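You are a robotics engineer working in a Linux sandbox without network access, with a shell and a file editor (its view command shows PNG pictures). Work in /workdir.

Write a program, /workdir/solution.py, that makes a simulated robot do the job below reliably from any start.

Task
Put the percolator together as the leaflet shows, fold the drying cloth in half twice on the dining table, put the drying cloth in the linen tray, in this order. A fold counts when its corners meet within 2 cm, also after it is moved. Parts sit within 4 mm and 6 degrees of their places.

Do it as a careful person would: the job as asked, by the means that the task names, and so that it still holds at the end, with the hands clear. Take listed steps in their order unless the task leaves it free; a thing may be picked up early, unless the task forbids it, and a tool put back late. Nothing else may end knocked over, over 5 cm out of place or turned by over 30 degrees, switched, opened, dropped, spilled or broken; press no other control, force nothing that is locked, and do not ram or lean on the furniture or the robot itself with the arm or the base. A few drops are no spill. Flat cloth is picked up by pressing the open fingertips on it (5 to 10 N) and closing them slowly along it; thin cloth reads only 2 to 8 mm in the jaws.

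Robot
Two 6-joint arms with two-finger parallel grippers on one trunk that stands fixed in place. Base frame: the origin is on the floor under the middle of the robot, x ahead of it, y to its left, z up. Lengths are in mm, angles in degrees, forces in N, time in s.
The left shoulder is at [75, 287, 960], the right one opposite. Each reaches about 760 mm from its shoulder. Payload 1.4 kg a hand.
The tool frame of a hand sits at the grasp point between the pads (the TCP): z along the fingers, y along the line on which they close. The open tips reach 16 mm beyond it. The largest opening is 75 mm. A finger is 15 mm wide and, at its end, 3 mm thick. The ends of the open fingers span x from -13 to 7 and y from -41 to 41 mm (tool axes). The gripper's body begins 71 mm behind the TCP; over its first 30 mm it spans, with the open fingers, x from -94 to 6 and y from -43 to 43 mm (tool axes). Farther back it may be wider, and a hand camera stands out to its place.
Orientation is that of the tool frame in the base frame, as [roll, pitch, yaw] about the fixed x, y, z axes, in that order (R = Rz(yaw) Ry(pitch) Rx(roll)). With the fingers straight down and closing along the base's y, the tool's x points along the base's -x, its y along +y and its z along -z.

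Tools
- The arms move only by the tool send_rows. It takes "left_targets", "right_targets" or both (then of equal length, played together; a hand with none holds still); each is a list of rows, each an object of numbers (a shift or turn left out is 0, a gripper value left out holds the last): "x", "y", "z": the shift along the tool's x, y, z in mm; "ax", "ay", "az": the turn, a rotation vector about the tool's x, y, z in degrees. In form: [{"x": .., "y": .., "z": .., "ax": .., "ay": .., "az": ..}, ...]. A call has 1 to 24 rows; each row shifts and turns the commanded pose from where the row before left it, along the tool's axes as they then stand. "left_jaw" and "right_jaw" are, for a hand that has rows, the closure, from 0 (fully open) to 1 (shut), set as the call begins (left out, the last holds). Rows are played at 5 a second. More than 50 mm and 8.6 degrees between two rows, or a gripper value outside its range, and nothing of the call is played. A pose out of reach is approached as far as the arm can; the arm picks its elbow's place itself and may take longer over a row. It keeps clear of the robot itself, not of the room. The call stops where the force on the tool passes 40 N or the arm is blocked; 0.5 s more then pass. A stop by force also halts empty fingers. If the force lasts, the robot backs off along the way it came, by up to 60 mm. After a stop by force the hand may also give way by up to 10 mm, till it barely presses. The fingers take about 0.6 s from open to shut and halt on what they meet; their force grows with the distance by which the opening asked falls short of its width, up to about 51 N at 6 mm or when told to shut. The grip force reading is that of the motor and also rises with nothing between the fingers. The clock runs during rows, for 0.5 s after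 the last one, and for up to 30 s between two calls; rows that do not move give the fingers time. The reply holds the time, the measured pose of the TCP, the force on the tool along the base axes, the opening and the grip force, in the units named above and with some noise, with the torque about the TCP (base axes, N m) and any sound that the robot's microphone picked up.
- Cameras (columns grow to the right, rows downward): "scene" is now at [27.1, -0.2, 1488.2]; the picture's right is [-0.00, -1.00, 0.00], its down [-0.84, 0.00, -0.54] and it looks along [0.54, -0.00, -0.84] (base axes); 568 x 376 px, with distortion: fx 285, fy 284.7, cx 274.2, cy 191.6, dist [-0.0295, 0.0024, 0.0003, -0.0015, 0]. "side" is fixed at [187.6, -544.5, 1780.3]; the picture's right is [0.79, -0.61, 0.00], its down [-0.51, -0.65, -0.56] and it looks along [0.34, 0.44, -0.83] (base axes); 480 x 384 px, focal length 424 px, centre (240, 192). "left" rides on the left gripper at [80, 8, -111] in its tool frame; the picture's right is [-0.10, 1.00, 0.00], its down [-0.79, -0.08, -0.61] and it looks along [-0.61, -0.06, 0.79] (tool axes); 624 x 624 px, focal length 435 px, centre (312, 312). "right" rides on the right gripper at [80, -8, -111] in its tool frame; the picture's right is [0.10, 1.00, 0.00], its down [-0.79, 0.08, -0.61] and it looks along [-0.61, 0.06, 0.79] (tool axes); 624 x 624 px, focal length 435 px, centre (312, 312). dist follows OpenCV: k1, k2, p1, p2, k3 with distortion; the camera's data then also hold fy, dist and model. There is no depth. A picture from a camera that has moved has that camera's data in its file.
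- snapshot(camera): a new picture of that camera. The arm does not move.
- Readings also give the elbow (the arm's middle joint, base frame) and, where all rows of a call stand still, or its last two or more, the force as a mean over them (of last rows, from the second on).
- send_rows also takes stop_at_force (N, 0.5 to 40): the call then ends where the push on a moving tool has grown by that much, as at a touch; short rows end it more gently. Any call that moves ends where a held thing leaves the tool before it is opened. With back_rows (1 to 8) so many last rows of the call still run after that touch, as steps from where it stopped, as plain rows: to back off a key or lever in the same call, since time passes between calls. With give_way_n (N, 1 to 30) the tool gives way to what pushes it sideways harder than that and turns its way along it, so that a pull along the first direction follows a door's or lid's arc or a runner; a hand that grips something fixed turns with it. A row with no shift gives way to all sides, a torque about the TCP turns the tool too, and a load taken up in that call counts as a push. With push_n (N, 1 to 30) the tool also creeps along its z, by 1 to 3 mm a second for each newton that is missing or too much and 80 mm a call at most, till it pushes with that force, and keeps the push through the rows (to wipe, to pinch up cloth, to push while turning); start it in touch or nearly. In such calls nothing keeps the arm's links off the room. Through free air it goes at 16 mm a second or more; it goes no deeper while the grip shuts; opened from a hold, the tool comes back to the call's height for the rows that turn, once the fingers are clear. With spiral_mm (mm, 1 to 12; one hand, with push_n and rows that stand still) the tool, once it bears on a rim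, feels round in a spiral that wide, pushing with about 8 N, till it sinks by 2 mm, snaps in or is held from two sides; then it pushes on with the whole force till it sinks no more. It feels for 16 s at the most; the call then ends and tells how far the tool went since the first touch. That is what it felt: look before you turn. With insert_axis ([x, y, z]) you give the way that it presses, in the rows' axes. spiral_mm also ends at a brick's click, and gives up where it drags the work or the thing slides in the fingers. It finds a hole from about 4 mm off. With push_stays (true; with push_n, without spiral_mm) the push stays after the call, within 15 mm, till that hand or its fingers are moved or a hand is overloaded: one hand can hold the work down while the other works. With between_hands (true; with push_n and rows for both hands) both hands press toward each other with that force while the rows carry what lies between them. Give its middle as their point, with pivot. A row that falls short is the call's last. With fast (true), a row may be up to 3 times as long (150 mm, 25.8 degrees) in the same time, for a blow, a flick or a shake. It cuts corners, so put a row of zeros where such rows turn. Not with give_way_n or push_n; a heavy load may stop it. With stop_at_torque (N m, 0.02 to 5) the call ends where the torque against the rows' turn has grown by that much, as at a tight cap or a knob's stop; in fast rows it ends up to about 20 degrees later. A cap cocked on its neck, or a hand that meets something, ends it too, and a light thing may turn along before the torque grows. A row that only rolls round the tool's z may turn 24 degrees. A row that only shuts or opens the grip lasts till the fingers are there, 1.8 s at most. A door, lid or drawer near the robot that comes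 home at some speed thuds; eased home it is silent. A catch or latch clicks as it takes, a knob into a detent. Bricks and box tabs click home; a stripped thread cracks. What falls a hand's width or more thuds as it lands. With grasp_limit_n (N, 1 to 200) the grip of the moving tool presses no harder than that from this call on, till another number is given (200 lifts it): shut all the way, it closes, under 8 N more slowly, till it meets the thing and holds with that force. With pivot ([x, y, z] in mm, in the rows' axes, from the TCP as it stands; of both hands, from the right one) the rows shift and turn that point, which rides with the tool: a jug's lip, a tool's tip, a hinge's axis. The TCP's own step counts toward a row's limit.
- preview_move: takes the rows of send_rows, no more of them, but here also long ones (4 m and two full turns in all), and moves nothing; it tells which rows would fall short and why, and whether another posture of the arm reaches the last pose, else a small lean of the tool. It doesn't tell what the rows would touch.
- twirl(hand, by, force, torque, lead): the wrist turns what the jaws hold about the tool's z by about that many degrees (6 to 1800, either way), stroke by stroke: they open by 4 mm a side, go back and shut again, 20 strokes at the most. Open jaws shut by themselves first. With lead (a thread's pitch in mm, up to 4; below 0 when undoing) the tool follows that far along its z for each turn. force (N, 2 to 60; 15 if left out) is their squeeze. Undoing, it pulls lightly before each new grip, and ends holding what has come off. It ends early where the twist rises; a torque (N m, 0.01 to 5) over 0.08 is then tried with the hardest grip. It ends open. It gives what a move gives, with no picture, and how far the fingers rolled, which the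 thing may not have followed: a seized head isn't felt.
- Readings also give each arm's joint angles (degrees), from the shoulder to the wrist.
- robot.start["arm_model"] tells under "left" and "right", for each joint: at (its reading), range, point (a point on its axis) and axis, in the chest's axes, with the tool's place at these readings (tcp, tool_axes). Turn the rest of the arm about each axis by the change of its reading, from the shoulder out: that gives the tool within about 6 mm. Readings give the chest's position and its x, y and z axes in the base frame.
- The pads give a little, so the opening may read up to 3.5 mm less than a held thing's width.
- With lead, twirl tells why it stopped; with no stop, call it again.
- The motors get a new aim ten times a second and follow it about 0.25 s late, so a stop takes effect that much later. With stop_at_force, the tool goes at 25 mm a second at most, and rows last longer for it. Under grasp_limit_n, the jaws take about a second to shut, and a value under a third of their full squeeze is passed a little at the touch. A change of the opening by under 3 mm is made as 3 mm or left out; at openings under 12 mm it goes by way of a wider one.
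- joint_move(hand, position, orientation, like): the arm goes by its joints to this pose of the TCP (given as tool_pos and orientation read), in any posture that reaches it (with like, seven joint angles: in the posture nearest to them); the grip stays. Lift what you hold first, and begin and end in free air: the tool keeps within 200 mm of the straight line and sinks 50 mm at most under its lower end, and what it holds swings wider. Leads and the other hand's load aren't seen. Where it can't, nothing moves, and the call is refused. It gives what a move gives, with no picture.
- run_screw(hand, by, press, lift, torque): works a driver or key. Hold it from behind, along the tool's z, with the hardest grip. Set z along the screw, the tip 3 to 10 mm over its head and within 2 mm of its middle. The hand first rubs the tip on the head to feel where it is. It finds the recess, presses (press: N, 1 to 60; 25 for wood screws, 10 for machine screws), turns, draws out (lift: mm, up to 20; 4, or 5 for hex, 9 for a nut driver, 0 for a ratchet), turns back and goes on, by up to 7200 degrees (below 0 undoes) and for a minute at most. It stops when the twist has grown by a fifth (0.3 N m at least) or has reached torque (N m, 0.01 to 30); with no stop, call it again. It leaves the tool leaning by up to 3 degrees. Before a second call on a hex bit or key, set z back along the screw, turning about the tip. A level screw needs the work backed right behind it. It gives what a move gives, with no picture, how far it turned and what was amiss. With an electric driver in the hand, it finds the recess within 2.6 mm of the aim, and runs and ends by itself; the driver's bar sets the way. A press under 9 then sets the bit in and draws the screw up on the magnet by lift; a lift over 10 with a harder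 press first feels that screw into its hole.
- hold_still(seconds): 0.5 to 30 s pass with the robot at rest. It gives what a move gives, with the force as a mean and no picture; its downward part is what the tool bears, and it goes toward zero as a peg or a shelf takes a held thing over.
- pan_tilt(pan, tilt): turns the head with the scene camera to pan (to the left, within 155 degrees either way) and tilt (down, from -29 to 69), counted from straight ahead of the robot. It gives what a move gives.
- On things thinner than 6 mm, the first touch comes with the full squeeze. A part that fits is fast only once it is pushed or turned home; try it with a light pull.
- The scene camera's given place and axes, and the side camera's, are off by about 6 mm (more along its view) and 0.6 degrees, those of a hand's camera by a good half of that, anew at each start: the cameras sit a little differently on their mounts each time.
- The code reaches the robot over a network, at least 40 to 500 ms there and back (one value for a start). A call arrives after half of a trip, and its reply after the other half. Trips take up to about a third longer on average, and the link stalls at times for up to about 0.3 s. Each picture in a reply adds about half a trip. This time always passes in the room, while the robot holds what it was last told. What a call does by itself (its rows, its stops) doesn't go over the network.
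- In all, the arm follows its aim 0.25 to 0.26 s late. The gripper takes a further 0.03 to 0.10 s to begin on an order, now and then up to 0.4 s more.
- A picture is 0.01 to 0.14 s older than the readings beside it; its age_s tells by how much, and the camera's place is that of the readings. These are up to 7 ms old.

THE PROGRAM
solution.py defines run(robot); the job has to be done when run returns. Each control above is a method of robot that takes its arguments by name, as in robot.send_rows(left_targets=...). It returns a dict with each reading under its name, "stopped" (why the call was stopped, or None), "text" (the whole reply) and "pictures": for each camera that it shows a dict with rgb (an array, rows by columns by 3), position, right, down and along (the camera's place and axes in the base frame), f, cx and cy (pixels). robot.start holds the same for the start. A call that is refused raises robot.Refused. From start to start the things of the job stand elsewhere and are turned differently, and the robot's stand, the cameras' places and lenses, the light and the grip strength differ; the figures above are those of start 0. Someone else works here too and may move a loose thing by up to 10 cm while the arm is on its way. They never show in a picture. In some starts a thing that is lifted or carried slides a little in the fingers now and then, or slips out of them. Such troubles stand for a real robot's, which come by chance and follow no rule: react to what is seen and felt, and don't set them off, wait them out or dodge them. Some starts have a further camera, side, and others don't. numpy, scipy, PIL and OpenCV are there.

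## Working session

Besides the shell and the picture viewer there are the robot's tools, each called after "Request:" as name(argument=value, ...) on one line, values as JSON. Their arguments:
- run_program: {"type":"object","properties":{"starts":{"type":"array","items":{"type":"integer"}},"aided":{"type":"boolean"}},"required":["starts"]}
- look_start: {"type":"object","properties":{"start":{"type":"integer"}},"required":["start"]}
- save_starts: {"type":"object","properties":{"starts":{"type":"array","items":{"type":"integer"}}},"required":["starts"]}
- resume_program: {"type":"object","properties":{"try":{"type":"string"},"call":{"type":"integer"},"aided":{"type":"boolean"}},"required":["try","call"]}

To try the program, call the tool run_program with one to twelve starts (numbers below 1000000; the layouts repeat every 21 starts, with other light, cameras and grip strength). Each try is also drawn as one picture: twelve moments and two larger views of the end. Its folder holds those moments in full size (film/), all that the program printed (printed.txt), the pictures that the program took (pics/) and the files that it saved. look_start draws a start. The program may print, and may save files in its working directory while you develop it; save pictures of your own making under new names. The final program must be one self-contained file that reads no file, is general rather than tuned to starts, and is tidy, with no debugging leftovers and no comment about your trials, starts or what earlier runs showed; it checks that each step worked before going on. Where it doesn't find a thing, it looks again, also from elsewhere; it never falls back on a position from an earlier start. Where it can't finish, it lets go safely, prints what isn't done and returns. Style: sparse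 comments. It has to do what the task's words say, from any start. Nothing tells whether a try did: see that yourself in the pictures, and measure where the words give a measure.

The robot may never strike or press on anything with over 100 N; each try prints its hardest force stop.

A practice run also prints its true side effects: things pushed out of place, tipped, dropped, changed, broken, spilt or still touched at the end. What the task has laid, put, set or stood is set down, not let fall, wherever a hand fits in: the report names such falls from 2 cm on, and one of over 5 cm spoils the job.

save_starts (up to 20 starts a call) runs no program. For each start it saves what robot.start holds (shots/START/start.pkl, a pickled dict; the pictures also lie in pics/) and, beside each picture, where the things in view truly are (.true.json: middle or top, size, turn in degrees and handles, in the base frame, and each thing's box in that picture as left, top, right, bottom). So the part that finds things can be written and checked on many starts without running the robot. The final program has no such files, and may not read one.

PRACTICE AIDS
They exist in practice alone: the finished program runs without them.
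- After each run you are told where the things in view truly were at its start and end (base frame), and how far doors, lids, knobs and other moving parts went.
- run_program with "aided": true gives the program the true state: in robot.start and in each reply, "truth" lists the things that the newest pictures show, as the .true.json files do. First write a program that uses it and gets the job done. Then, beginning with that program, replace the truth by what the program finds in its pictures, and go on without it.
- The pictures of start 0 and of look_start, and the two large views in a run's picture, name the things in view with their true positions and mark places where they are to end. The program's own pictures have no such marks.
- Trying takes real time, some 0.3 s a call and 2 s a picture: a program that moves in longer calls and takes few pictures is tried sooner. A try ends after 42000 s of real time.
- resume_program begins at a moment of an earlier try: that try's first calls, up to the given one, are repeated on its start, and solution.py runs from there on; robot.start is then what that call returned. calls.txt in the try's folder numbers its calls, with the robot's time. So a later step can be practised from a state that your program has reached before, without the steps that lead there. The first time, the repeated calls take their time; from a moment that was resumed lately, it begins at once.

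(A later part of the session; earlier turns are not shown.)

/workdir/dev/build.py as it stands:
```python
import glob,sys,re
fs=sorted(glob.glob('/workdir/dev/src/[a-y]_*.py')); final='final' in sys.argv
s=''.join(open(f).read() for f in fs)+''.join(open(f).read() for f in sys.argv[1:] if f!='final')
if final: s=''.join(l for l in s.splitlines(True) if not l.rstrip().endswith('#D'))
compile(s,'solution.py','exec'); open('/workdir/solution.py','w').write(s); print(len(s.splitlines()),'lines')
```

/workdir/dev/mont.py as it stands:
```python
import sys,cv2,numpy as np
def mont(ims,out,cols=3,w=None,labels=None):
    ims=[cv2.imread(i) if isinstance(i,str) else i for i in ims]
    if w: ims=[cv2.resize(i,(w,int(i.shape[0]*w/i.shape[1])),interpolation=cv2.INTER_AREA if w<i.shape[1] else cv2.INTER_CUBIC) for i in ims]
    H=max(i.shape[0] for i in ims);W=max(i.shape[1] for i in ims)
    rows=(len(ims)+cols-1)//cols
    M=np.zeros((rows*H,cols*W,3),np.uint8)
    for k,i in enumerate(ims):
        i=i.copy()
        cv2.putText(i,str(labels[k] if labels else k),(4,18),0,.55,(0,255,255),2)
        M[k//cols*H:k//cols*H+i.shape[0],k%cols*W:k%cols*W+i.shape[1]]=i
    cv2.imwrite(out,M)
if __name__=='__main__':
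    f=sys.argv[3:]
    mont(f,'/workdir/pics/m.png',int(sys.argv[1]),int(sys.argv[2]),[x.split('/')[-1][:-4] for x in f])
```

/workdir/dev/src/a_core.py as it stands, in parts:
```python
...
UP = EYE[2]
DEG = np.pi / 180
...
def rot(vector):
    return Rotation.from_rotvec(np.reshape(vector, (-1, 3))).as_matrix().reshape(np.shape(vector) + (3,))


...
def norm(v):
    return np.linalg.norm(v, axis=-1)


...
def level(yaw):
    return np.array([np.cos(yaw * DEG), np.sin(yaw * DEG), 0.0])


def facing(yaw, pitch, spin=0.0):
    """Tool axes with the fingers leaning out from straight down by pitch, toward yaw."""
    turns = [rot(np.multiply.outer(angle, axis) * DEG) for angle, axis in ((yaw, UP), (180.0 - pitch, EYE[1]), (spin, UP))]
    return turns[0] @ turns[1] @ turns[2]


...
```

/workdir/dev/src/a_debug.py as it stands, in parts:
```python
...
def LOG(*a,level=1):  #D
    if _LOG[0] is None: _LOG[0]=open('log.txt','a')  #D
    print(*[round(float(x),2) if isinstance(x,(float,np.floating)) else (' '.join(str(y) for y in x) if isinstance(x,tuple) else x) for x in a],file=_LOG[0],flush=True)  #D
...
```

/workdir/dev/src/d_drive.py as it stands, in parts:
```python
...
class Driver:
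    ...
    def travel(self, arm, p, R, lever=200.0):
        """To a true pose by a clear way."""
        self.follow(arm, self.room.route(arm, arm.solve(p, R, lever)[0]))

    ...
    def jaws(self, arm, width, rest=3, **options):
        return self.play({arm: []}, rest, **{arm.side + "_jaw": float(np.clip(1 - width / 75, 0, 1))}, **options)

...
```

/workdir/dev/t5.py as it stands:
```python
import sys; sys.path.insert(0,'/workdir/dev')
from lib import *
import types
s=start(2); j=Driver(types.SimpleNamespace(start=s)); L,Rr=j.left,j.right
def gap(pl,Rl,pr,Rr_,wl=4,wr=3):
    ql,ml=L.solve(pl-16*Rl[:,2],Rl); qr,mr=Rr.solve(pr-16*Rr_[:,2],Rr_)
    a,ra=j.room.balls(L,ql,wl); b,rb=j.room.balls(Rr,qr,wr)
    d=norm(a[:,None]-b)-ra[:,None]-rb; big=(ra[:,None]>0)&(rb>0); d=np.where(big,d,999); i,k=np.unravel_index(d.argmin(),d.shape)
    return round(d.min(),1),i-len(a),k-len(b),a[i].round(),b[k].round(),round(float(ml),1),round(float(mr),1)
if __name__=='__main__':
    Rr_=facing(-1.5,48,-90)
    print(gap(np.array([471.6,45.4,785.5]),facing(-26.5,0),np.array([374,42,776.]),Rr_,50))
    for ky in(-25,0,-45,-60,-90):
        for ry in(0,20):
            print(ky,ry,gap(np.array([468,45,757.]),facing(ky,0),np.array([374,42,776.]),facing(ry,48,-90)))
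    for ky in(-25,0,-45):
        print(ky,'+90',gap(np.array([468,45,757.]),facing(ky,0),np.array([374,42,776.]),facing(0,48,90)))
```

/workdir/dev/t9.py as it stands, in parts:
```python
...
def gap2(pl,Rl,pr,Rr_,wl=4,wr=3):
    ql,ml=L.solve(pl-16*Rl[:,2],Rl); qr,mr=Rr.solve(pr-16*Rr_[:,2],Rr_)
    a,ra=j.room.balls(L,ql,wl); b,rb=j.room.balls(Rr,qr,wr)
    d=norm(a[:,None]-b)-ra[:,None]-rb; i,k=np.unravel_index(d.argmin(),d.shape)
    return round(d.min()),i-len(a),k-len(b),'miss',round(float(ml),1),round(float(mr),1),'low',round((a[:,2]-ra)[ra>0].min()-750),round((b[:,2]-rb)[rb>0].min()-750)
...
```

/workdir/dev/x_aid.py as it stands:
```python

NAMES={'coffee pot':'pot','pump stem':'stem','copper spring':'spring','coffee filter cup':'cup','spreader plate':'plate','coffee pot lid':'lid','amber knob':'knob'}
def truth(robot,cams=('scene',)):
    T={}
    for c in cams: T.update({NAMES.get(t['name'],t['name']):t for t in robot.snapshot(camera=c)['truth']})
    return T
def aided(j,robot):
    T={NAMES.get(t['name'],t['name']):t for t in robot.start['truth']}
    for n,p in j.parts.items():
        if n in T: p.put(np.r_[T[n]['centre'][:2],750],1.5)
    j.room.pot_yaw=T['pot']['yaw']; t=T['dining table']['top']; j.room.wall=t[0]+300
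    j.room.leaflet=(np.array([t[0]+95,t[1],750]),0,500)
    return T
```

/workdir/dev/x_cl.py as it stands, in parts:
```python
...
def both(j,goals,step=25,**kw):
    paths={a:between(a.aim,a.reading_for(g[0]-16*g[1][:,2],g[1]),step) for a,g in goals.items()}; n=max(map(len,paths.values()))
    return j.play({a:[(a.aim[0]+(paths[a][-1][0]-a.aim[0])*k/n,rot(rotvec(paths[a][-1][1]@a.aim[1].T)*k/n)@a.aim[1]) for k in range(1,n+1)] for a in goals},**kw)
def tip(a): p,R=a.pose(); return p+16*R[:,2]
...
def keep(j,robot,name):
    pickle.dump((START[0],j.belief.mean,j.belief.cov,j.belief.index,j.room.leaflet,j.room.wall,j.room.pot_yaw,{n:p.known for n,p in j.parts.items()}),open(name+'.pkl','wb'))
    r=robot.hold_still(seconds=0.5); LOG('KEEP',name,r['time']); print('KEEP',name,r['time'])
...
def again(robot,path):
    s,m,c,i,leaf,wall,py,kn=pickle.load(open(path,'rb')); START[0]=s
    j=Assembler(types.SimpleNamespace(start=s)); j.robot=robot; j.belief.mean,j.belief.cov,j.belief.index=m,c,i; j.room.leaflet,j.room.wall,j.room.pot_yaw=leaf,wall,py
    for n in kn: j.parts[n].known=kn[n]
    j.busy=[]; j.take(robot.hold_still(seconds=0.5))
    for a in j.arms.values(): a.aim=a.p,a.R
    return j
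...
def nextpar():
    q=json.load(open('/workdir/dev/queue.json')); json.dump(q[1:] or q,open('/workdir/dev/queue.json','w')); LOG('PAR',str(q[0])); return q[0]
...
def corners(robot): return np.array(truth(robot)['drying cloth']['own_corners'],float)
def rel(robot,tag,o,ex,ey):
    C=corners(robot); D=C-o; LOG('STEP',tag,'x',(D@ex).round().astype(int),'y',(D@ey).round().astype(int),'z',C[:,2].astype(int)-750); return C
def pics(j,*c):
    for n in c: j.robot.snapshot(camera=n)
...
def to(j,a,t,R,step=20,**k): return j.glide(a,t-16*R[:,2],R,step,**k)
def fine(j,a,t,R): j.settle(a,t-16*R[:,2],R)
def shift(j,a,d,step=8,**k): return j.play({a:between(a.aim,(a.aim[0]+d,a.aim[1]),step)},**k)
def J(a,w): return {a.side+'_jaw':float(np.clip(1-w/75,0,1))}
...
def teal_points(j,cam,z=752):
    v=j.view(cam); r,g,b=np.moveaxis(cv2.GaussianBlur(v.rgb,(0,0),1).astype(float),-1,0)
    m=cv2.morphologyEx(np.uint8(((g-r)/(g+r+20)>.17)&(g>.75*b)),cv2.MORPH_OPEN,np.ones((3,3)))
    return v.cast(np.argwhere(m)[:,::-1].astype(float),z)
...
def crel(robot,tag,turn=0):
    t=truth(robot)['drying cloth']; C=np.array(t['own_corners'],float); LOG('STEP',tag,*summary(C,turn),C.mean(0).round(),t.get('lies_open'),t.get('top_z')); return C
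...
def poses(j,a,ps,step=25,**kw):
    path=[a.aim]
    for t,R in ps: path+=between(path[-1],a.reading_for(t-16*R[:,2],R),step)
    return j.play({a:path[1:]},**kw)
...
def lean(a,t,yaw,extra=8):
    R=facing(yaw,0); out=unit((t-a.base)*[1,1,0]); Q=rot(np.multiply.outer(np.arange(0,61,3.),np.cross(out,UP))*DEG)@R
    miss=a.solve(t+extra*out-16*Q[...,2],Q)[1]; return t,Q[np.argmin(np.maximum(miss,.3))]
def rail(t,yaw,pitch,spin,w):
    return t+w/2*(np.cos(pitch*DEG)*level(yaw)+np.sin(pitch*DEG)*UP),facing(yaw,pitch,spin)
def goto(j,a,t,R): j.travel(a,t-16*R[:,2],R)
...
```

```bash
cd /workdir && cat dev/src/f_assemble.py dev/x1.py dev/t9.py; cat lg.sh dev/mv.py
```

```text
# Per part: height of the fingertips on it, its width there, and the heights above the table of its foot
# where it meets what takes it and where it is seated.
STEPS = {
    "stem": (106.0, 9.6, 114.6, 3.0),
    "spring": (6.0, 17.2, 134.0, 53.4),
    "cup": (27.0, 58.0, 134.0, 73.4),
    "plate": (5.5, 22.0, 134.0, 113.3),
    "lid": (35.0, 29.0, 114.6, 107.6),
    "knob": (10.5, 29.7, 153.4, 145.3),
}
PITCHES = np.arange(0.0, 60.0, 5.0)
SWINGS = np.arange(-100.0, 101.0, 10.0)


def grip_place(name, foot, R):
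    return foot + STEPS[name][0] * UP - 15 * R[..., 2]


class Assembler(Driver):
    def stances(self, name, foot, lifts, width, wanted, skip):
        """For every pitch: the cost, yaw and gap of the best stance to hold a part on a plumb line over foot."""
        arm = self.right
        yaws = heading(foot - arm.base) + SWINGS
        R = facing(yaws, PITCHES[:, None])
        q, miss = arm.solve(grip_place(name, foot + np.reshape(lifts, (-1, 1, 1, 1)) * UP, R), R)
        gap = self.room.clearance(arm, q, width, skip, load=False, table=20).min(0)
        cramped = np.maximum(6 - np.minimum(q - arm.limits[0], arm.limits[1] - q).min((0, -1)) / DEG, 0)
        cost = (30 * np.square(np.maximum(1 - gap / wanted, 0)) + 100 * (gap < 0) + 200 * (miss.max(0) > 0.5)
                + 0.5 * cramped + 0.05 * np.abs(SWINGS))
        best, rows = cost.argmin(1), np.arange(len(PITCHES))
        return cost[rows, best], yaws[best], gap[rows, best]

    def pick_stances(self, name, foot):
        return self.stances(name, foot, (0, 15, 40), min(STEPS[name][1] + 26, 75), 12, [self.parts[name]])

    def fit_stances(self, name):
        _, width, entry, seat = STEPS[name]
        return self.stances(name, self.parts["pot"].at(), (seat + 10 * (name == "spring"), entry, max(entry, 134) + 22),
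                            width + 5, 6, [part for part in self.parts.values() if part.name != "pot"])

    def pick(self, name, yaw, pitch):
        arm, part, R = self.right, self.parts[name], facing(yaw, pitch)
        width = STEPS[name][1]
        self.jaws(arm, min(width + 26, 75))
        self.travel(arm, grip_place(name, part.at() + 42 * UP, R), R)
        self.look(arm)
        self.glide(arm, grip_place(name, part.at() + 14 * UP, R), R, 15)
        self.look(arm)
        self.glide(arm, grip_place(name, part.at(), R), R, 10)
        self.settle(arm, grip_place(name, part.at(), R), R)
        self.look(arm, name)
        LOG("miss", (arm.pose()[0] - grip_place(name, part.at(), R)) @ rot(UP * yaw * DEG))  #D
        self.jaws(arm, 0, rest=8, grasp_limit_n=25)
        LOG("width", arm.width, self.reply["right_grip_force"])  #D
        part.attach(arm)
        arm.load = part
        LOG("in hand", self.belief[name][:3], self.belief[name][3:] / DEG, part.pivot)  #D
        self.nudge(arm, 30 * UP)
        self.look(arm, name)
        LOG("in hand", self.belief[name][:3], self.belief[name][3:] / DEG)  #D

    def goal(self, name, height):
        """Where on the axis of what takes this part its foot would be at this height over the table."""
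        taker = self.parts["pot" if name in ("stem", "lid") else "lid" if name == "knob" else "stem"]
        p, R = taker.pose()
        return p + R[:, 2] * (TABLE + height - p[2]), R[:, 2]

    def steer(self, part, height, step=20.0, **options):
        """Bring the held part onto that axis."""
        (foot, R), (goal, axis), tool = part.pose(), self.goal(part.name, height), self.right.pose()[0]
        turn = np.cross(R[:, 2], axis)
        turn *= norm(turn) > 0.7 * DEG
        return self.nudge(self.right, goal + rot(turn) @ (tool - foot) - tool, turn, step, **options)

    def offset(self, part):
        foot = part.at()
        return (foot - self.goal(part.name, foot[2] - TABLE)[0])[:2], foot[2] - TABLE

    def check(self, name):
        part = self.parts[name]
        self.belief.loosen(name, [0.15, 0.1, 0.15, 0.2 * DEG, 0.3 * DEG])
        names = {"stem": ("pot",), "lid": ("pot", "plate"), "knob": ("pot", "lid")}.get(name, ("pot", "stem"))
        matches = self.look(self.right, name, *names)
        LOG("   off", *self.offset(part), "tilt", part.pose()[1][:2, 2] / DEG, "F", self.right.force, "hand", self.belief[name][:3], self.belief[name][3:] / DEG, "rod", (self.parts["stem"].at(131) - self.parts["pot"].at()))  #D
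        return matches

    def fit(self, name, yaw, pitch):
        arm, part, R = self.right, self.parts[name], facing(yaw, pitch)
        _, width, entry, seat = STEPS[name]
        top = max(entry, 134) + 24
        self.travel(arm, grip_place(name, self.parts["pot"].at(top), R), R)
        self.check(name)
        self.steer(part, top - 4)
        self.check(name)
        for k in range(10):
            self.steer(part, entry + 3)
            self.check(name)
            if norm(self.offset(part)[0]) < 0.4 and self.offset(part)[1] < entry + 4.5:
                break
        for k in range(4):
            self.nudge(arm, -3 * UP, step=2)
            self.check(name)
        if self.offset(part)[1] > entry - 3:
            self.jaws(arm, 0, rest=5, push_n=6, spiral_mm=3, insert_axis=list(map(float, -UP @ arm.pose()[1])))
            LOG(self.reply["text"][-400:])
            self.check(name)
        for k in range(12):
            height = self.offset(part)[1]
            if height < seat + 0.7 or arm.force[2] > 7:
                break
            self.nudge(arm, -min(height - seat + 1, 15) * UP - np.r_[self.offset(part)[0], 0] * (name in ("stem", "lid")), step=5, stop_at_force=8)
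            self.check(name)
        self.jaws(arm, width + 6, rest=5)
        arm.load = None
        part.put(self.goal(name, seat)[0] if name != "stem" else np.r_[part.at()[:2], TABLE + seat], 1.0, 1.0, 1.0 if name != "stem" else 0.2)
        self.nudge(arm, (top - seat) * UP)
        self.look(arm, "pot", name)
        LOG("seated", part.at() - self.parts["pot"].at(), part.pose()[1][:2, 2] / DEG)
def run(robot):
    j=Assembler(robot); aided(j,robot)
    j.travel(j.left,np.array([250,430,1000.]),facing(30,5))
    j.calibrate(j.right,(75,24,48))
    for p,yaw in(([230,-380,1000],0),([300,-240,1000],-15)):
        j.travel(j.right,np.array(p,float),facing(yaw,10)); j.look(j.right)
    for n in STEPS:
        LOG('=====',n)
        a=j.pick_stances(n,j.parts[n].at()); b=j.fit_stances(n); k=(a[0]+b[0]+.25*PITCHES).argmin()
        LOG(PITCHES[k],a[1][k],b[1][k],a[2][k],b[2][k])
        j.pick(n,a[1][k],PITCHES[k]); j.fit(n,b[1][k],PITCHES[k])
        LOG('truth',{k:(np.array(v['centre']),v.get('tilt')) for k,v in truth(robot,('right',)).items() if k in('pot',n)})
from t5 import *
def gap2(pl,Rl,pr,Rr_,wl=4,wr=3):
    ql,ml=L.solve(pl-16*Rl[:,2],Rl); qr,mr=Rr.solve(pr-16*Rr_[:,2],Rr_)
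    a,ra=j.room.balls(L,ql,wl); b,rb=j.room.balls(Rr,qr,wr)
    d=norm(a[:,None]-b)-ra[:,None]-rb; i,k=np.unravel_index(d.argmin(),d.shape)
    return round(d.min()),i-len(a),k-len(b),'miss',round(float(ml),1),round(float(mr),1),'low',round((a[:,2]-ra)[ra>0].min()-750),round((b[:,2]-rb)[rb>0].min()-750)
if __name__=='__main__':
    yaw=-22; ex=level(yaw); ey=level(yaw+90); M=np.array([360,20,750.])
    for kp in(0,10,20):
      for roll in(0,20,30,45,55):
        print(kp,roll,gap2(M+120*ex+5*UP,rot(-ex*roll*DEG)@facing(yaw,kp),M+10*ex,facing(yaw,35,180),4,74))
    print(gap2(np.array([471.6,45.4,785.5]),facing(-26.5,0),np.array([374,42,776.]),facing(-1.5,48,-90),50))
#!/bin/bash
for d in $(ls -d /workdir/runs/* | tail -${1:-1}); do echo $d; grep -v "^   t \|^route" $d/log.txt | grep "${2:-.}" | cut -c1-220; done
import cv2,sys,glob,json,numpy as np; sys.path.insert(0,'/workdir/dev')
from mont import mont
# mv.py nruns cols size [x y half]: all hand pictures + side crops of the last runs
def crop(f,x,y,h):
    d=json.load(open(f[:-3]+'json')); P=(np.array([x,y,790])-d['position'])@np.array([d['right'],d['down'],d['along']]).T; u=P[:2]/P[2]*d['f']+[d['cx'],d['cy']]; r=h/P[2]*d['f']
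    return cv2.getRectSubPix(cv2.imread(f),(int(2*r),int(2*r)),tuple(map(float,u)))
n,c,s=map(int,sys.argv[1:4]); xyh=list(map(float,sys.argv[4:7])) or [400,40,220]; last=int(sys.argv[7]) if len(sys.argv)>7 else 99
ims,names=[],[]
for d in sorted(glob.glob('/workdir/runs/*'))[-n:]:
    for f in sorted(f for k in('left','right','side') for f in glob.glob(d+f'/pics/*{k}.png') if not f.split('/')[-1].startswith('000'))[-last:]:
        ims.append(cv2.resize(crop(f,*xyh) if 'side' in f else cv2.imread(f),(s,s),interpolation=cv2.INTER_AREA if 'side' not in f else cv2.INTER_CUBIC)); names.append(d.split('/')[-1][:3]+' '+f.split('/')[-1][:5])
mont(ims,'/workdir/pics/m.png',c,s,names)
```

```bash
cd /workdir && python3 dev/mv.py 1 3 420 430 120 240 6 && ./lg.sh 1 "SHORT\|STEP\|RESULT" | tail -8
```

```text
STEP pinched [ 3.7 -7.1  0.2] [-1.7  1.5 13.2] WIDTH 2.1
STEP pressed [1.6 0.6 0.3] [-1.2  0.4  6.8]
STEP pinched [ 3.  -0.6 -0.1] [-0.3 -0.3  8.8] WIDTH 2.1
STEP held 465.0 66.0 750.0 349.0 219.0 762.0 x [-3  3 -1  1] y [-205 -197  205  197] z [1 3 1 1]
STEP 10 0 100 80 2.1 x [ 96 102  32  37] y [-328 -319   67   61] z [1 3 2 1]
STEP 40 0 175 20 2.1 x [57 62 55 45] y [-254 -244   -7   24] z [ 1  3 62 51]
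STEP 70 -20 180 -50 2.1 x [14 21 39 52] y [-226 -217  -41  -21] z [ 1  3 68 59]
STEP 85 -40 175 -100 2.1 x [-3  4 -4 24] y [-206 -197  -53  -54] z [ 1  3 60 53]
```

View /workdir/pics/m.png

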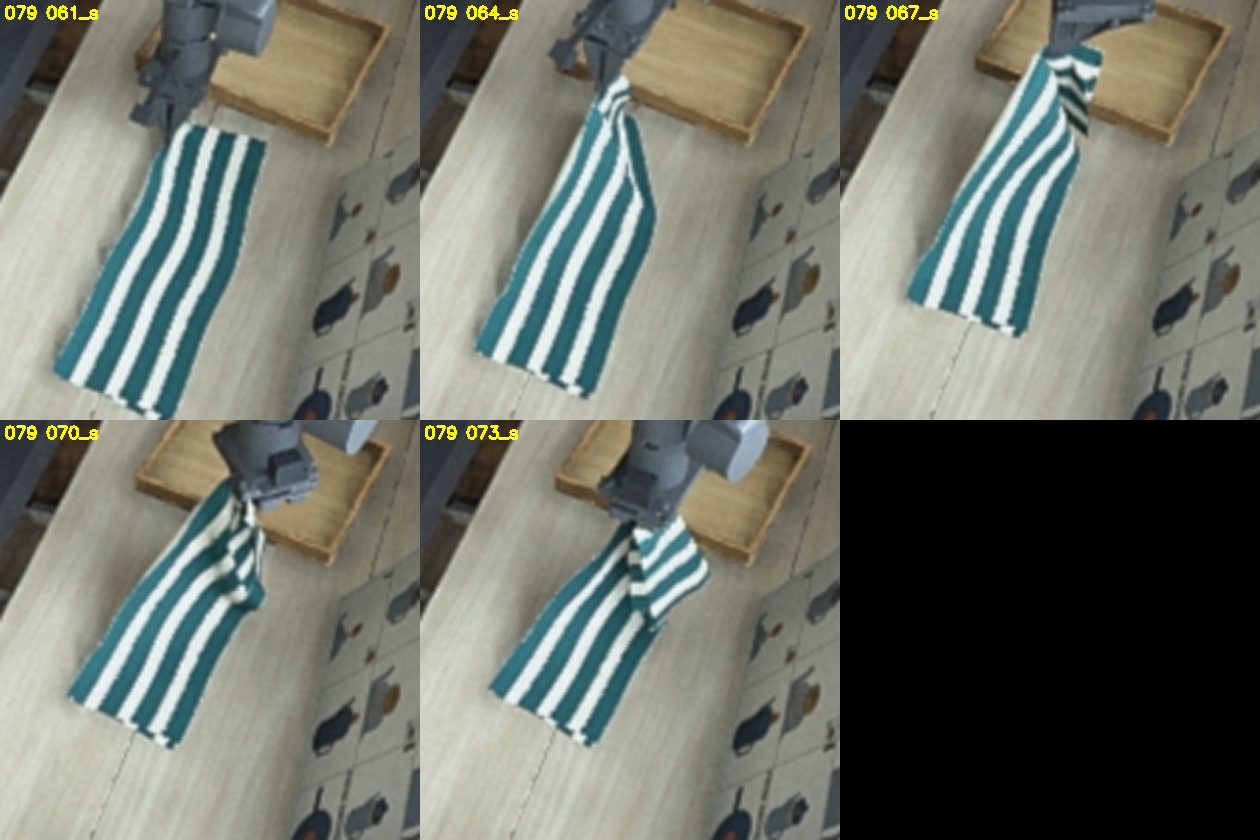

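```bash
cd /workdir && cat > dev/t10.py <<'EOF'
from t9 import *
V=lambda x,y,z=0: np.array([x,y,750.+z])
O=V(434,-20); a=level(75); b=level(165)
tl=np.array([434,179,925.]); Rl=facing(-100,15)
for h in(50,65,80):
  for p in(45,60): print('clamp',h,p,gap2(tl,Rl,V(444,147,72),facing(h,p),3,60))
for (al,zl) in((170,140),(110,115),(70,60),(45,15)):
  for lp in(0,15,35):
    out=[]
    for h,p,s in((60,50,90),(60,50,-90),(60,35,90),(60,35,-90),(45,45,-90)):
        out.append(gap2(O+al*a+130*b+zl*UP,facing(-105,lp),O+(al-25)*a+14*b+zl*UP,facing(h,p,s),3,3))
    print(al,zl,lp,[(o[0],o[4],o[5]) for o in out])
EOF
cd dev && python3 t10.py
```

```text
clamp 50 45 (-30, -35, -2, 'miss', 0.0, 0.0, 'low', 254, 86)
clamp 50 60 (12, -57, -2, 'miss', 0.0, 0.0, 'low', 254, 43)
clamp 65 45 (-20, -34, -2, 'miss', 0.0, 0.0, 'low', 254, 86)
clamp 65 60 (25, -58, -2, 'miss', 0.0, 0.0, 'low', 254, 43)
clamp 80 45 (-16, -33, -2, 'miss', 0.0, 0.0, 'low', 254, 86)
clamp 80 60 (29, -51, -2, 'miss', 0.0, 0.0, 'low', 254, 43)
170 140 0 [(-4, 0.0, 0.0), (-23, 0.0, 0.0), (-14, 0.0, 0.0), (-66, 0.0, 0.0), (-55, 0.0, 0.0)]
170 140 15 [(19, 0.0, 0.0), (-8, 0.0, 0.0), (-4, 0.0, 0.0), (-12, 0.0, 0.0), (-22, 0.0, 0.0)]
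170 140 35 [(61, 0.0, 0.0), (21, 0.0, 0.0), (31, 0.0, 0.0), (-5, 0.0, 0.0), (-3, 0.0, 0.0)]
110 115 0 [(-4, 0.0, 0.0), (-32, 0.0, 0.0), (-14, 0.0, 0.0), (-61, 0.0, 0.0), (-61, 0.0, 0.0)]
110 115 15 [(19, 0.0, 0.0), (-8, 0.0, 0.0), (-4, 0.0, 0.0), (-20, 0.0, 0.0), (-22, 0.0, 0.0)]
110 115 35 [(61, 0.0, 0.0), (21, 0.0, 0.0), (31, 0.0, 0.0), (-5, 0.0, 0.0), (-3, 0.0, 0.0)]
70 60 0 [(-4, 0.0, 0.0), (-36, 0.0, 0.0), (-14, 0.0, 0.0), (-59, 0.0, 0.0), (-63, 0.0, 0.0)]
70 60 15 [(19, 0.0, 0.0), (-8, 0.0, 0.0), (-4, 0.0, 0.0), (-24, 0.0, 0.0), (-22, 0.0, 0.0)]
70 60 35 [(61, 0.0, 0.0), (21, 0.0, 0.0), (31, 0.0, 0.0), (-5, 0.0, 0.0), (-3, 0.0, 0.0)]
45 15 0 [(-4, 0.0, 0.0), (-37, 0.0, 0.0), (-14, 0.0, 0.0), (-58, 0.0, 0.0), (-63, 0.0, 0.0)]
45 15 15 [(19, 0.0, 0.0), (-8, 0.0, 0.0), (-4, 0.0, 0.0), (-25, 0.0, 0.0), (-22, 0.0, 0.0)]
45 15 35 [(61, 0.0, 0.0), (21, 0.0, 0.0), (31, 0.0, 0.0), (-5, 0.0, 0.0), (-3, 0.0, 0.0)]
```

```bash
cd /workdir && cat > dev/t10.py <<'EOF'
from t9 import *
V=lambda x,y,z=0: np.array([x,y,750.+z])
O=V(434,-20); a=level(75); b=level(165)
for (al,zl) in((170,140),(45,15)):
  for lp,lr in((10,0),(10,20),(10,40),(25,20),(25,40),(35,30)):
    out=[]
    for h,p,s in((75,50,-90),(75,50,-60),(75,50,-30),(75,35,-60),(60,50,-60),(90,50,-90)):
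        out.append(gap2(O+al*a+130*b+zl*UP,rot(-a*lr*DEG)@facing(-105,lp),O+(al-25)*a+14*b+zl*UP,facing(h,p,s),3,3))
    print(al,zl,lp,lr,[(o[0],o[4]+o[5],o[8]) for o in out],out[0][7])
EOF
cd dev && python3 t10.py
```

```text
170 140 10 0 [(-2, 0.0, 162), (-5, 0.0, 166), (-8, 0.0, 153), (-18, 0.0, 188), (-12, 0.0, 166), (-3, 37.5, 156)] 221
170 140 10 20 [(21, 0.0, 162), (27, 0.0, 166), (25, 0.0, 153), (11, 0.0, 188), (3, 0.0, 166), (24, 37.5, 156)] 203
170 140 10 40 [(52, 0.0, 162), (52, 0.0, 166), (61, 0.0, 153), (47, 0.0, 188), (30, 0.0, 166), (56, 37.5, 156)] 177
170 140 25 20 [(39, 0.0, 162), (44, 0.0, 166), (37, 0.0, 153), (34, 0.0, 188), (27, 0.0, 166), (45, 37.5, 156)] 197
170 140 25 40 [(65, 0.0, 162), (66, 0.0, 166), (74, 0.0, 153), (57, 0.0, 188), (45, 0.0, 166), (71, 37.5, 156)] 171
170 140 35 30 [(67, 0.0, 162), (67, 0.0, 166), (67, 0.0, 153), (55, 0.0, 188), (43, 0.0, 166), (73, 37.5, 156)] 178
45 15 10 0 [(-6, 17.7, 35), (-5, 0.0, 41), (-8, 0.0, 28), (-15, 0.0, 63), (-14, 0.0, 41), (-2, 61.9, 28)] 96
45 15 10 20 [(13, 17.7, 35), (27, 0.0, 41), (25, 0.0, 28), (11, 0.0, 63), (3, 0.0, 41), (14, 61.9, 28)] 78
45 15 10 40 [(45, 17.7, 35), (52, 0.0, 41), (61, 0.0, 28), (47, 0.0, 63), (30, 0.0, 41), (43, 61.9, 28)] 52
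45 15 25 20 [(32, 17.7, 35), (44, 0.0, 41), (37, 0.0, 28), (34, 0.0, 63), (27, 0.0, 41), (31, 61.9, 28)] 72
45 15 25 40 [(56, 17.7, 35), (66, 0.0, 41), (74, 0.0, 28), (57, 0.0, 63), (45, 0.0, 41), (55, 61.9, 28)] 46
45 15 35 30 [(56, 17.7, 35), (67, 0.0, 41), (67, 0.0, 28), (55, 0.0, 63), (43, 0.0, 41), (56, 61.9, 28)] 53
```

```bash
cd /workdir && cat > dev/x22.py <<'EOF'
def run(robot):
    j=again(robot,'/workdir/runs/079_start2/turned.pkl'); L,Rr=j.left,j.right
    C=corners(robot); O=np.r_[C[:2].mean(0)[:2],750]; a=level(75); b=level(165); t=tip(L)
    poses(j,L,[(t,facing(-100,20))]); C=rel(robot,'lean',O,a,b)
    H=C[2:].mean(0); R=facing(78,60); g=H+20*level(80)+14*UP; j.jaws(Rr,70)
    goto(j,Rr,g-90*level(80)+10*UP,R); pics(j,'right'); to(j,Rr,g-45*level(80),R); pics(j,'right'); to(j,Rr,g,R,10); fine(j,Rr,g,R); pics(j,'right','side'); rel(robot,'in',O,a,b)
    j.jaws(Rr,30,rest=2); j.jaws(Rr,0,rest=6,grasp_limit_n=40); rel(robot,('clamped',Rr.width,*((tip(Rr)-O)@np.c_[a,b,UP]).round()),O,a,b); pics(j,'right'); keep(j,robot,'clamped')
    def pose(al,bl,zl,lp,lr,ar,br,zr,p,s):
        both(j,{L:(O+al*a+bl*b+zl*UP,rot(-a*lr*DEG)@facing(-105,lp)),Rr:(O+ar*a+br*b+zr*UP,facing(75,p,s))},20)
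        rel(robot,(al,zl,L.width,Rr.width,round(norm(tip(L)-tip(Rr)))),O,a,b); pics(j,'side','right')
    pose(180,100,165,20,20,155,5,90,55,-30)
    pose(165,130,135,15,40,140,14,115,50,-65)
    pose(110,130,100,15,40,85,14,90,50,-70)
    pose(65,130,50,15,40,40,14,45,50,-70)
    pose(45,130,22,15,40,20,14,16,50,-70)
    j.jaws(L,20,rest=5); shift(j,L,30*UP+15*b,15); shift(j,L,60*UP+40*a,20); rel(robot,'L off',O,a,b); pics(j,'side','right')
    j.jaws(Rr,12,rest=5); shift(j,Rr,-35*a+3*UP,8); rel(robot,'R off',O,a,b); pics(j,'right'); shift(j,Rr,80*UP-10*a,20); pics(j,'side'); crel(robot,'RESULT',-15)
EOF
python3 dev/build.py dev/x_aid.py dev/x_cl.py dev/x22.py
```

```text
1173 lines
```

Request:
resume_program(try="079_start2", call=62, aided=true)

```text
start 2: the program ran to its end; ended at 126 s after 53 calls; force stops 0; side effects: none; picture: runs/080_start2/film.png
truly, at the start (base frame, mm): coffee pot middle [456.0, -267.0, 807.0], turned -1.0 degrees; pump stem middle [338.0, -400.0, 815.0], turned 165.0 degrees; copper spring middle [645.0, -360.0, 760.0], turned 36.0 degrees; coffee filter cup middle [234.0, -426.0, 770.0], turned -76.0 degrees; spreader plate middle [266.0, -219.0, 757.0], turned 1.0 degrees; coffee pot lid middle [470.0, -401.0, 773.0], turned -155.0 degrees; amber knob middle [236.0, -337.0, 765.0], turned 2.0 degrees; drying cloth middle [375.0, 41.0, 751.0], its own corners [[226.0, -164.0, 751.0], [508.0, -166.0, 751.0], [517.0, 237.0, 751.0], [235.0, 239.0, 751.0]], 100% lying open; dining table top [471.0, 30.0, 750.0], turned -90.0 degrees; linen tray top [417.0, 411.0, 757.0], turned -99.0 degrees; leaflet middle [666.0, 38.0, 883.0], turned -87.0 degrees
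truly, at the end (base frame, mm): coffee pot middle [456.0, -267.0, 807.0], turned -1.0 degrees; pump stem middle [338.0, -400.0, 815.0], turned 165.0 degrees; copper spring middle [645.0, -360.0, 760.0], turned 36.0 degrees; coffee filter cup middle [234.0, -426.0, 770.0], turned -76.0 degrees; spreader plate middle [266.0, -219.0, 757.0], turned 1.0 degrees; coffee pot lid middle [470.0, -401.0, 773.0], turned -155.0 degrees; amber knob middle [236.0, -337.0, 765.0], turned 2.0 degrees; drying cloth middle [379.0, 80.0, 757.0], its own corners [[431.0, -25.0, 751.0], [438.0, -16.0, 753.0], [435.0, -17.0, 754.0], [443.0, -16.0, 755.0]], 27% lying open; dining table top [471.0, 30.0, 750.0], turned -90.0 degrees; linen tray top [417.0, 411.0, 757.0], turned -99.0 degrees; leaflet middle [666.0, 38.0, 883.0], turned -87.0 degrees; linen tray middle [417.0, 411.0, 765.0], turned -99.0 degrees
KEEP clamped 104.5
```

```bash
cd /workdir && ./lg.sh 1 "SHORT\|STEP\|RESULT" ; python3 dev/mv.py 1 5 300 420 100 220
```

```text
/workdir/runs/080_start2
STEP lean x [ -5   5 142 126] y [ 2 -2 67 43] z [ 1  3 67 64]
STEP in x [ -5   5 142 125] y [ 2 -2 67 42] z [ 1  3 68 64]
STEP clamped 2.4 153.0 57.0 79.0 x [ -5   5 143 142] y [ 2 -2 54 54] z [ 1  3 68 62]
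STEP 180 165 2.1 2.4 108 x [ -5   5 153 153] y [ 2 -2 10  7] z [ 1  3 88 83]
STEP 165 135 2.1 2.4 114 x [ -5   5 132 134] y [ 2 -2 10  7] z [  1   3 100  97]
STEP 110 100 2.1 2.4 112 x [-5  5 76 77] y [ 2 -2  7  4] z [ 1  3 82 80]
STEP 65 50 2.1 2.4 111 x [-5  5 29 30] y [ 2 -2  6  2] z [ 1  3 43 41]
STEP 45 22 2.1 2.4 111 x [-5  5  9 10] y [ 2 -2  8  5] z [ 1  3 13 11]
STEP L off x [-5  5  4  6] y [ 2 -2 -1 -4] z [ 1  4 14 12]
STEP R off x [-5  5  4  7] y [ 2 -2  0 -7] z [1 3 4 5]
STEP RESULT 16 [[-4, -8], [1, 3], [-2, 1], [5, 4]] [1, 3, 4, 5] [437. -18. 753.] 0.27 776.0
```

View /workdir/pics/m.png

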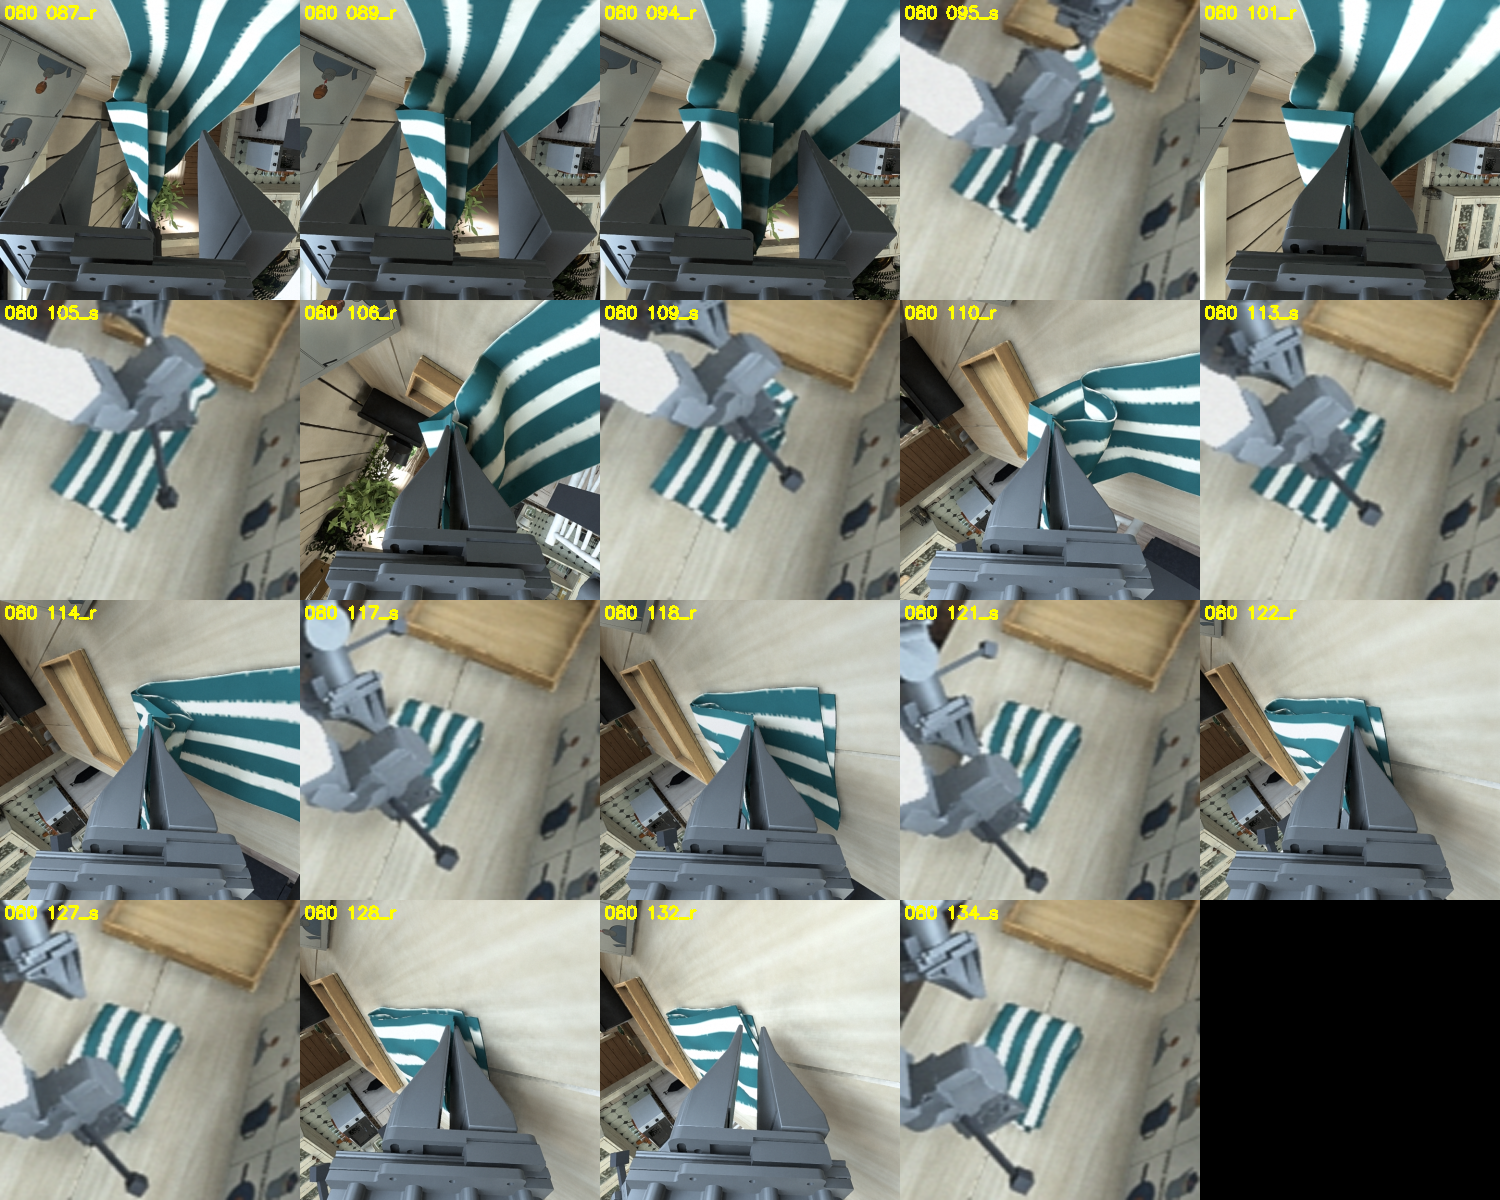

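```bash
cd /workdir && tail -3 runs/080_start2/calls.txt | cut -c1-100; grep -n "hold_still" runs/080_start2/calls.txt | cut -c1-80
cat > dev/x23.py <<'EOF'
def run(robot):
    j=again(robot,'/workdir/runs/080_start2/clamped.pkl'); L,Rr=j.left,j.right; P=nextpar()
    C=crel(robot,'start',-15); V=lambda x,y,z=0: np.array([x,y,750.+z]); T=V(417,411); tx=level(-9); a=level(75); b=level(165); O=V(*C[:2].mean(0)[:2])
    j.travel(Rr,np.array([250,-400,1000.]),facing(0,10)); poses(j,L,[lean(L,O+200*a+70*b+130*UP,-15)])
    D=teal_points(j,'left',760)-O; x,y=D@a,D@b; LOG('STEP extent',[np.percentile(x[(abs(y-k)<10)&(x<260)],99.5).round() for k in(10,40,70,100,130)],np.percentile(y[(abs(x-100)<30)&(abs(y-70)<120)],[.5,99.5]))
    keep(j,robot,'quarter')
EOF
python3 dev/build.py dev/x_aid.py dev/x_cl.py dev/x23.py
```

```text
113 125.5 s send_rows
114 125.5 s snapshot
115 125.7 s snapshot
17:17 19.9 s hold_still
18:18 21.0 s hold_still
48:48 69.3 s hold_still
62:62 80.6 s hold_still
63:63 81.7 s hold_still
82:82 104.5 s hold_still
1162 lines
```

Request:
resume_program(try="080_start2", call=115, aided=true)

```text
start 2: the program ran to its end; ended at 138 s after 7 calls; force stops 0; side effects: none; picture: runs/081_start2/film.png
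truly, at the start (base frame, mm): coffee pot middle [456.0, -267.0, 807.0], turned -1.0 degrees; pump stem middle [338.0, -400.0, 815.0], turned 165.0 degrees; copper spring middle [645.0, -360.0, 760.0], turned 36.0 degrees; coffee filter cup middle [234.0, -426.0, 770.0], turned -76.0 degrees; spreader plate middle [266.0, -219.0, 757.0], turned 1.0 degrees; coffee pot lid middle [470.0, -401.0, 773.0], turned -155.0 degrees; amber knob middle [236.0, -337.0, 765.0], turned 2.0 degrees; drying cloth middle [375.0, 41.0, 751.0], its own corners [[226.0, -164.0, 751.0], [508.0, -166.0, 751.0], [517.0, 237.0, 751.0], [235.0, 239.0, 751.0]], 100% lying open; dining table top [471.0, 30.0, 750.0], turned -90.0 degrees; linen tray top [417.0, 411.0, 757.0], turned -99.0 degrees; leaflet middle [666.0, 38.0, 883.0], turned -87.0 degrees
truly, at the end (base frame, mm): coffee pot middle [456.0, -267.0, 807.0], turned -1.0 degrees; pump stem middle [338.0, -400.0, 815.0], turned 165.0 degrees; copper spring middle [645.0, -360.0, 760.0], turned 36.0 degrees; coffee filter cup middle [234.0, -426.0, 770.0], turned -76.0 degrees; spreader plate middle [266.0, -219.0, 757.0], turned 1.0 degrees; coffee pot lid middle [470.0, -401.0, 773.0], turned -155.0 degrees; amber knob middle [236.0, -337.0, 765.0], turned 2.0 degrees; drying cloth middle [379.0, 80.0, 757.0], its own corners [[431.0, -25.0, 751.0], [438.0, -16.0, 753.0], [435.0, -17.0, 754.0], [443.0, -16.0, 755.0]], 27% lying open; dining table top [471.0, 30.0, 750.0], turned -90.0 degrees; linen tray top [417.0, 411.0, 757.0], turned -99.0 degrees; linen tray middle [417.0, 411.0, 765.0], turned -99.0 degrees; leaflet middle [666.0, 38.0, 883.0], turned -87.0 degrees
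KEEP quarter 138.3
```

```bash
cd /workdir && ./lg.sh 1 "SHORT\|STEP\|RESULT" ; tail -1 runs/081*/calls.txt; python3 dev/mv.py 1 2 624 420 100 220
```

```text
/workdir/runs/081_start2
STEP start 16 [[-4, -8], [1, 3], [-2, 1], [5, 4]] [1, 3, 4, 5] [437. -18. 753.] 0.27 776.0
STEP extent [167.0, 193.0, 187.0, 180.0, 174.0] [ 15.92 146.86]
122 138.3 s hold_still
```

View /workdir/pics/m.png

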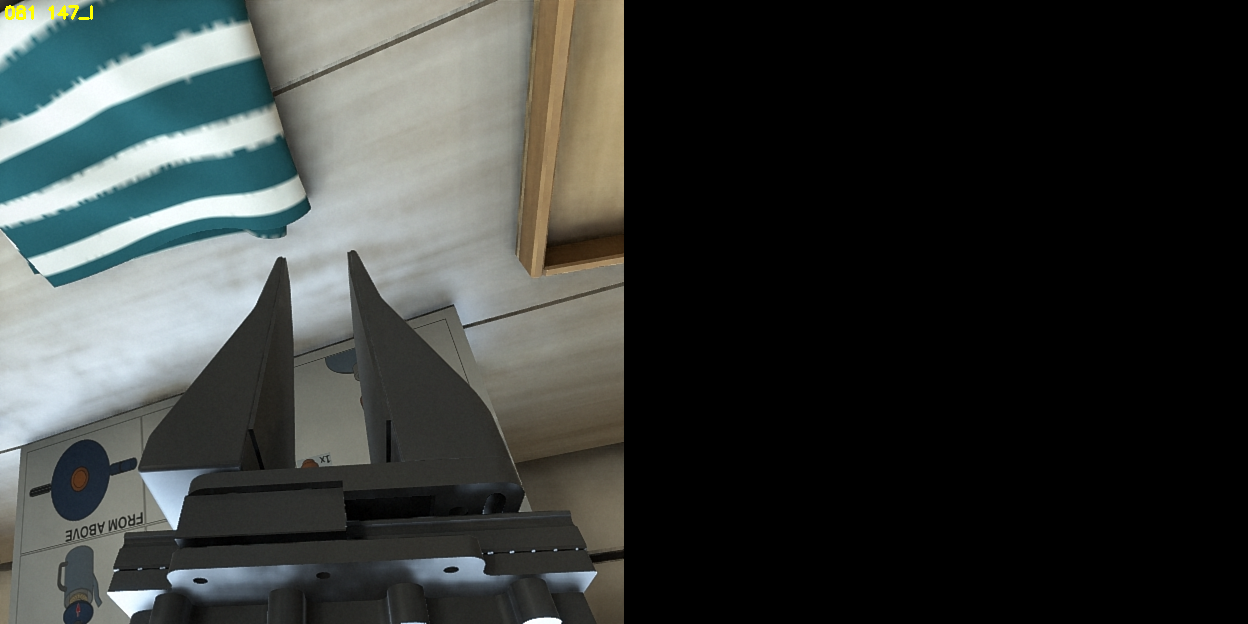

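```bash
cd /workdir && cat > dev/x23.py <<'EOF'
def run(robot):
    j=again(robot,'/workdir/runs/081_start2/quarter.pkl'); L,Rr=j.left,j.right; P=nextpar(); Y=87
    crel(robot,'start',Y-90); V=lambda x,y,z=0: np.array([x,y,750.+z]); T=V(417,411); tx=level(-9); a=level(Y); p=P['p']; w=P['w']; h=Y-180
    E=V(415,179,1); j.jaws(L,w); goto(j,L,*rail(E+20*a+50*UP,h,p,-90,w)); poses(j,L,[rail(E+20*a+8*UP,h,p,-90,w)],10); fine(j,L,*rail(E+20*a+8*UP,h,p,-90,w))
    poses(j,L,[rail(E+20*a,h,p,-90,w)],4); pics(j,'left'); E=E-P['d']*a
    poses(j,L,[rail(E,h,p,-90,w)],6); crel(robot,('in',*(tip(L)-rail(E,h,p,-90,w)[0]).round(),*L.force),Y-90); pics(j,'left')
    for x in (32,24,16,8,0):
        poses(j,L,[rail(E-a*P['s']*(1-x/32)+P['rise']*UP*(1-x/32),h,p,-90,max(x,3))],rest=1 if x else 6,grasp_limit_n=40,**J(L,x))
        if x==16: pics(j,'left')
    crel(robot,('held',L.width),Y-90); pics(j,'left'); t=tip(L)
    poses(j,L,[(t+80*UP-15*a,facing(h,45,-90)),(t+230*UP-90*a,facing(h,30,-90))]); crel(robot,'hang',Y-90)
    A=T+8*UP+95*tx; poses(j,L,[(A+230*UP,facing(-9,45,-90))]); crel(robot,'hang',81)
    for s,k in((10,180),(75,115),(200,12)): poses(j,L,[(A-s*tx+k*UP,facing(-9,35,-90))]); crel(robot,(s,k),81)
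    j.jaws(L,20,rest=5); shift(j,L,30*UP-25*tx,15); shift(j,L,70*UP,15); poses(j,L,[lean(L,T+170*UP-20*tx,-9)]); pics(j,'left'); crel(robot,'RESULT',81)
EOF
echo '[{"p":60,"w":50,"d":15,"s":0,"rise":0},{"p":60,"w":50,"d":15,"s":16,"rise":0}]' > dev/queue.json
python3 dev/build.py dev/x_aid.py dev/x_cl.py dev/x23.py
```

```text
1170 lines
```

Request:
resume_program(try="081_start2", call=122, aided=true)

```text
start 2: the program ran to its end; ended at 178 s after 35 calls; force stops 0; side effects: none; picture: runs/082_start2/film.png
truly, at the start (base frame, mm): coffee pot middle [456.0, -267.0, 807.0], turned -1.0 degrees; pump stem middle [338.0, -400.0, 815.0], turned 165.0 degrees; copper spring middle [645.0, -360.0, 760.0], turned 36.0 degrees; coffee filter cup middle [234.0, -426.0, 770.0], turned -76.0 degrees; spreader plate middle [266.0, -219.0, 757.0], turned 1.0 degrees; coffee pot lid middle [470.0, -401.0, 773.0], turned -155.0 degrees; amber knob middle [236.0, -337.0, 765.0], turned 2.0 degrees; drying cloth middle [375.0, 41.0, 751.0], its own corners [[226.0, -164.0, 751.0], [508.0, -166.0, 751.0], [517.0, 237.0, 751.0], [235.0, 239.0, 751.0]], 100% lying open; dining table top [471.0, 30.0, 750.0], turned -90.0 degrees; linen tray top [417.0, 411.0, 757.0], turned -99.0 degrees; leaflet middle [666.0, 38.0, 883.0], turned -87.0 degrees
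truly, at the end (base frame, mm): coffee pot middle [456.0, -267.0, 807.0], turned -1.0 degrees; pump stem middle [338.0, -400.0, 815.0], turned 165.0 degrees; copper spring middle [645.0, -360.0, 760.0], turned 36.0 degrees; coffee filter cup middle [234.0, -426.0, 770.0], turned -76.0 degrees; spreader plate middle [266.0, -219.0, 757.0], turned 1.0 degrees; coffee pot lid middle [470.0, -401.0, 773.0], turned -155.0 degrees; amber knob middle [236.0, -337.0, 765.0], turned 2.0 degrees; drying cloth middle [397.0, 399.0, 765.0], its own corners [[470.0, 465.0, 758.0], [486.0, 467.0, 760.0], [519.0, 432.0, 758.0], [476.0, 470.0, 763.0]], 26% lying open; dining table top [471.0, 30.0, 750.0], turned -90.0 degrees; linen tray top [416.0, 411.0, 757.0], turned -99.0 degrees; linen tray middle [416.0, 411.0, 765.0], turned -99.0 degrees
```

Request:
resume_program(try="081_start2", call=122, aided=true)

```text
start 2: the program ran to its end; ended at 182 s after 38 calls; force stops 0; side effects: none; picture: runs/083_start2/film.png
truly, at the start (base frame, mm): coffee pot middle [456.0, -267.0, 807.0], turned -1.0 degrees; pump stem middle [338.0, -400.0, 815.0], turned 165.0 degrees; copper spring middle [645.0, -360.0, 760.0], turned 36.0 degrees; coffee filter cup middle [234.0, -426.0, 770.0], turned -76.0 degrees; spreader plate middle [266.0, -219.0, 757.0], turned 1.0 degrees; coffee pot lid middle [470.0, -401.0, 773.0], turned -155.0 degrees; amber knob middle [236.0, -337.0, 765.0], turned 2.0 degrees; drying cloth middle [375.0, 41.0, 751.0], its own corners [[226.0, -164.0, 751.0], [508.0, -166.0, 751.0], [517.0, 237.0, 751.0], [235.0, 239.0, 751.0]], 100% lying open; dining table top [471.0, 30.0, 750.0], turned -90.0 degrees; linen tray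 top [417.0, 411.0, 757.0], turned -99.0 degrees; leaflet middle [666.0, 38.0, 883.0], turned -87.0 degrees
truly, at the end (base frame, mm): coffee pot middle [456.0, -267.0, 807.0], turned -1.0 degrees; pump stem middle [338.0, -400.0, 815.0], turned 165.0 degrees; copper spring middle [645.0, -360.0, 760.0], turned 36.0 degrees; coffee filter cup middle [234.0, -426.0, 770.0], turned -76.0 degrees; spreader plate middle [266.0, -219.0, 757.0], turned 1.0 degrees; coffee pot lid middle [470.0, -401.0, 773.0], turned -155.0 degrees; amber knob middle [236.0, -337.0, 765.0], turned 2.0 degrees; drying cloth middle [392.0, 395.0, 765.0], its own corners [[493.0, 450.0, 758.0], [489.0, 457.0, 759.0], [512.0, 421.0, 758.0], [479.0, 453.0, 761.0]], 29% lying open; dining table top [471.0, 30.0, 750.0], turned -90.0 degrees; linen tray top [417.0, 411.0, 757.0], turned -99.0 degrees; linen tray middle [417.0, 411.0, 765.0], turned -99.0 degrees
```

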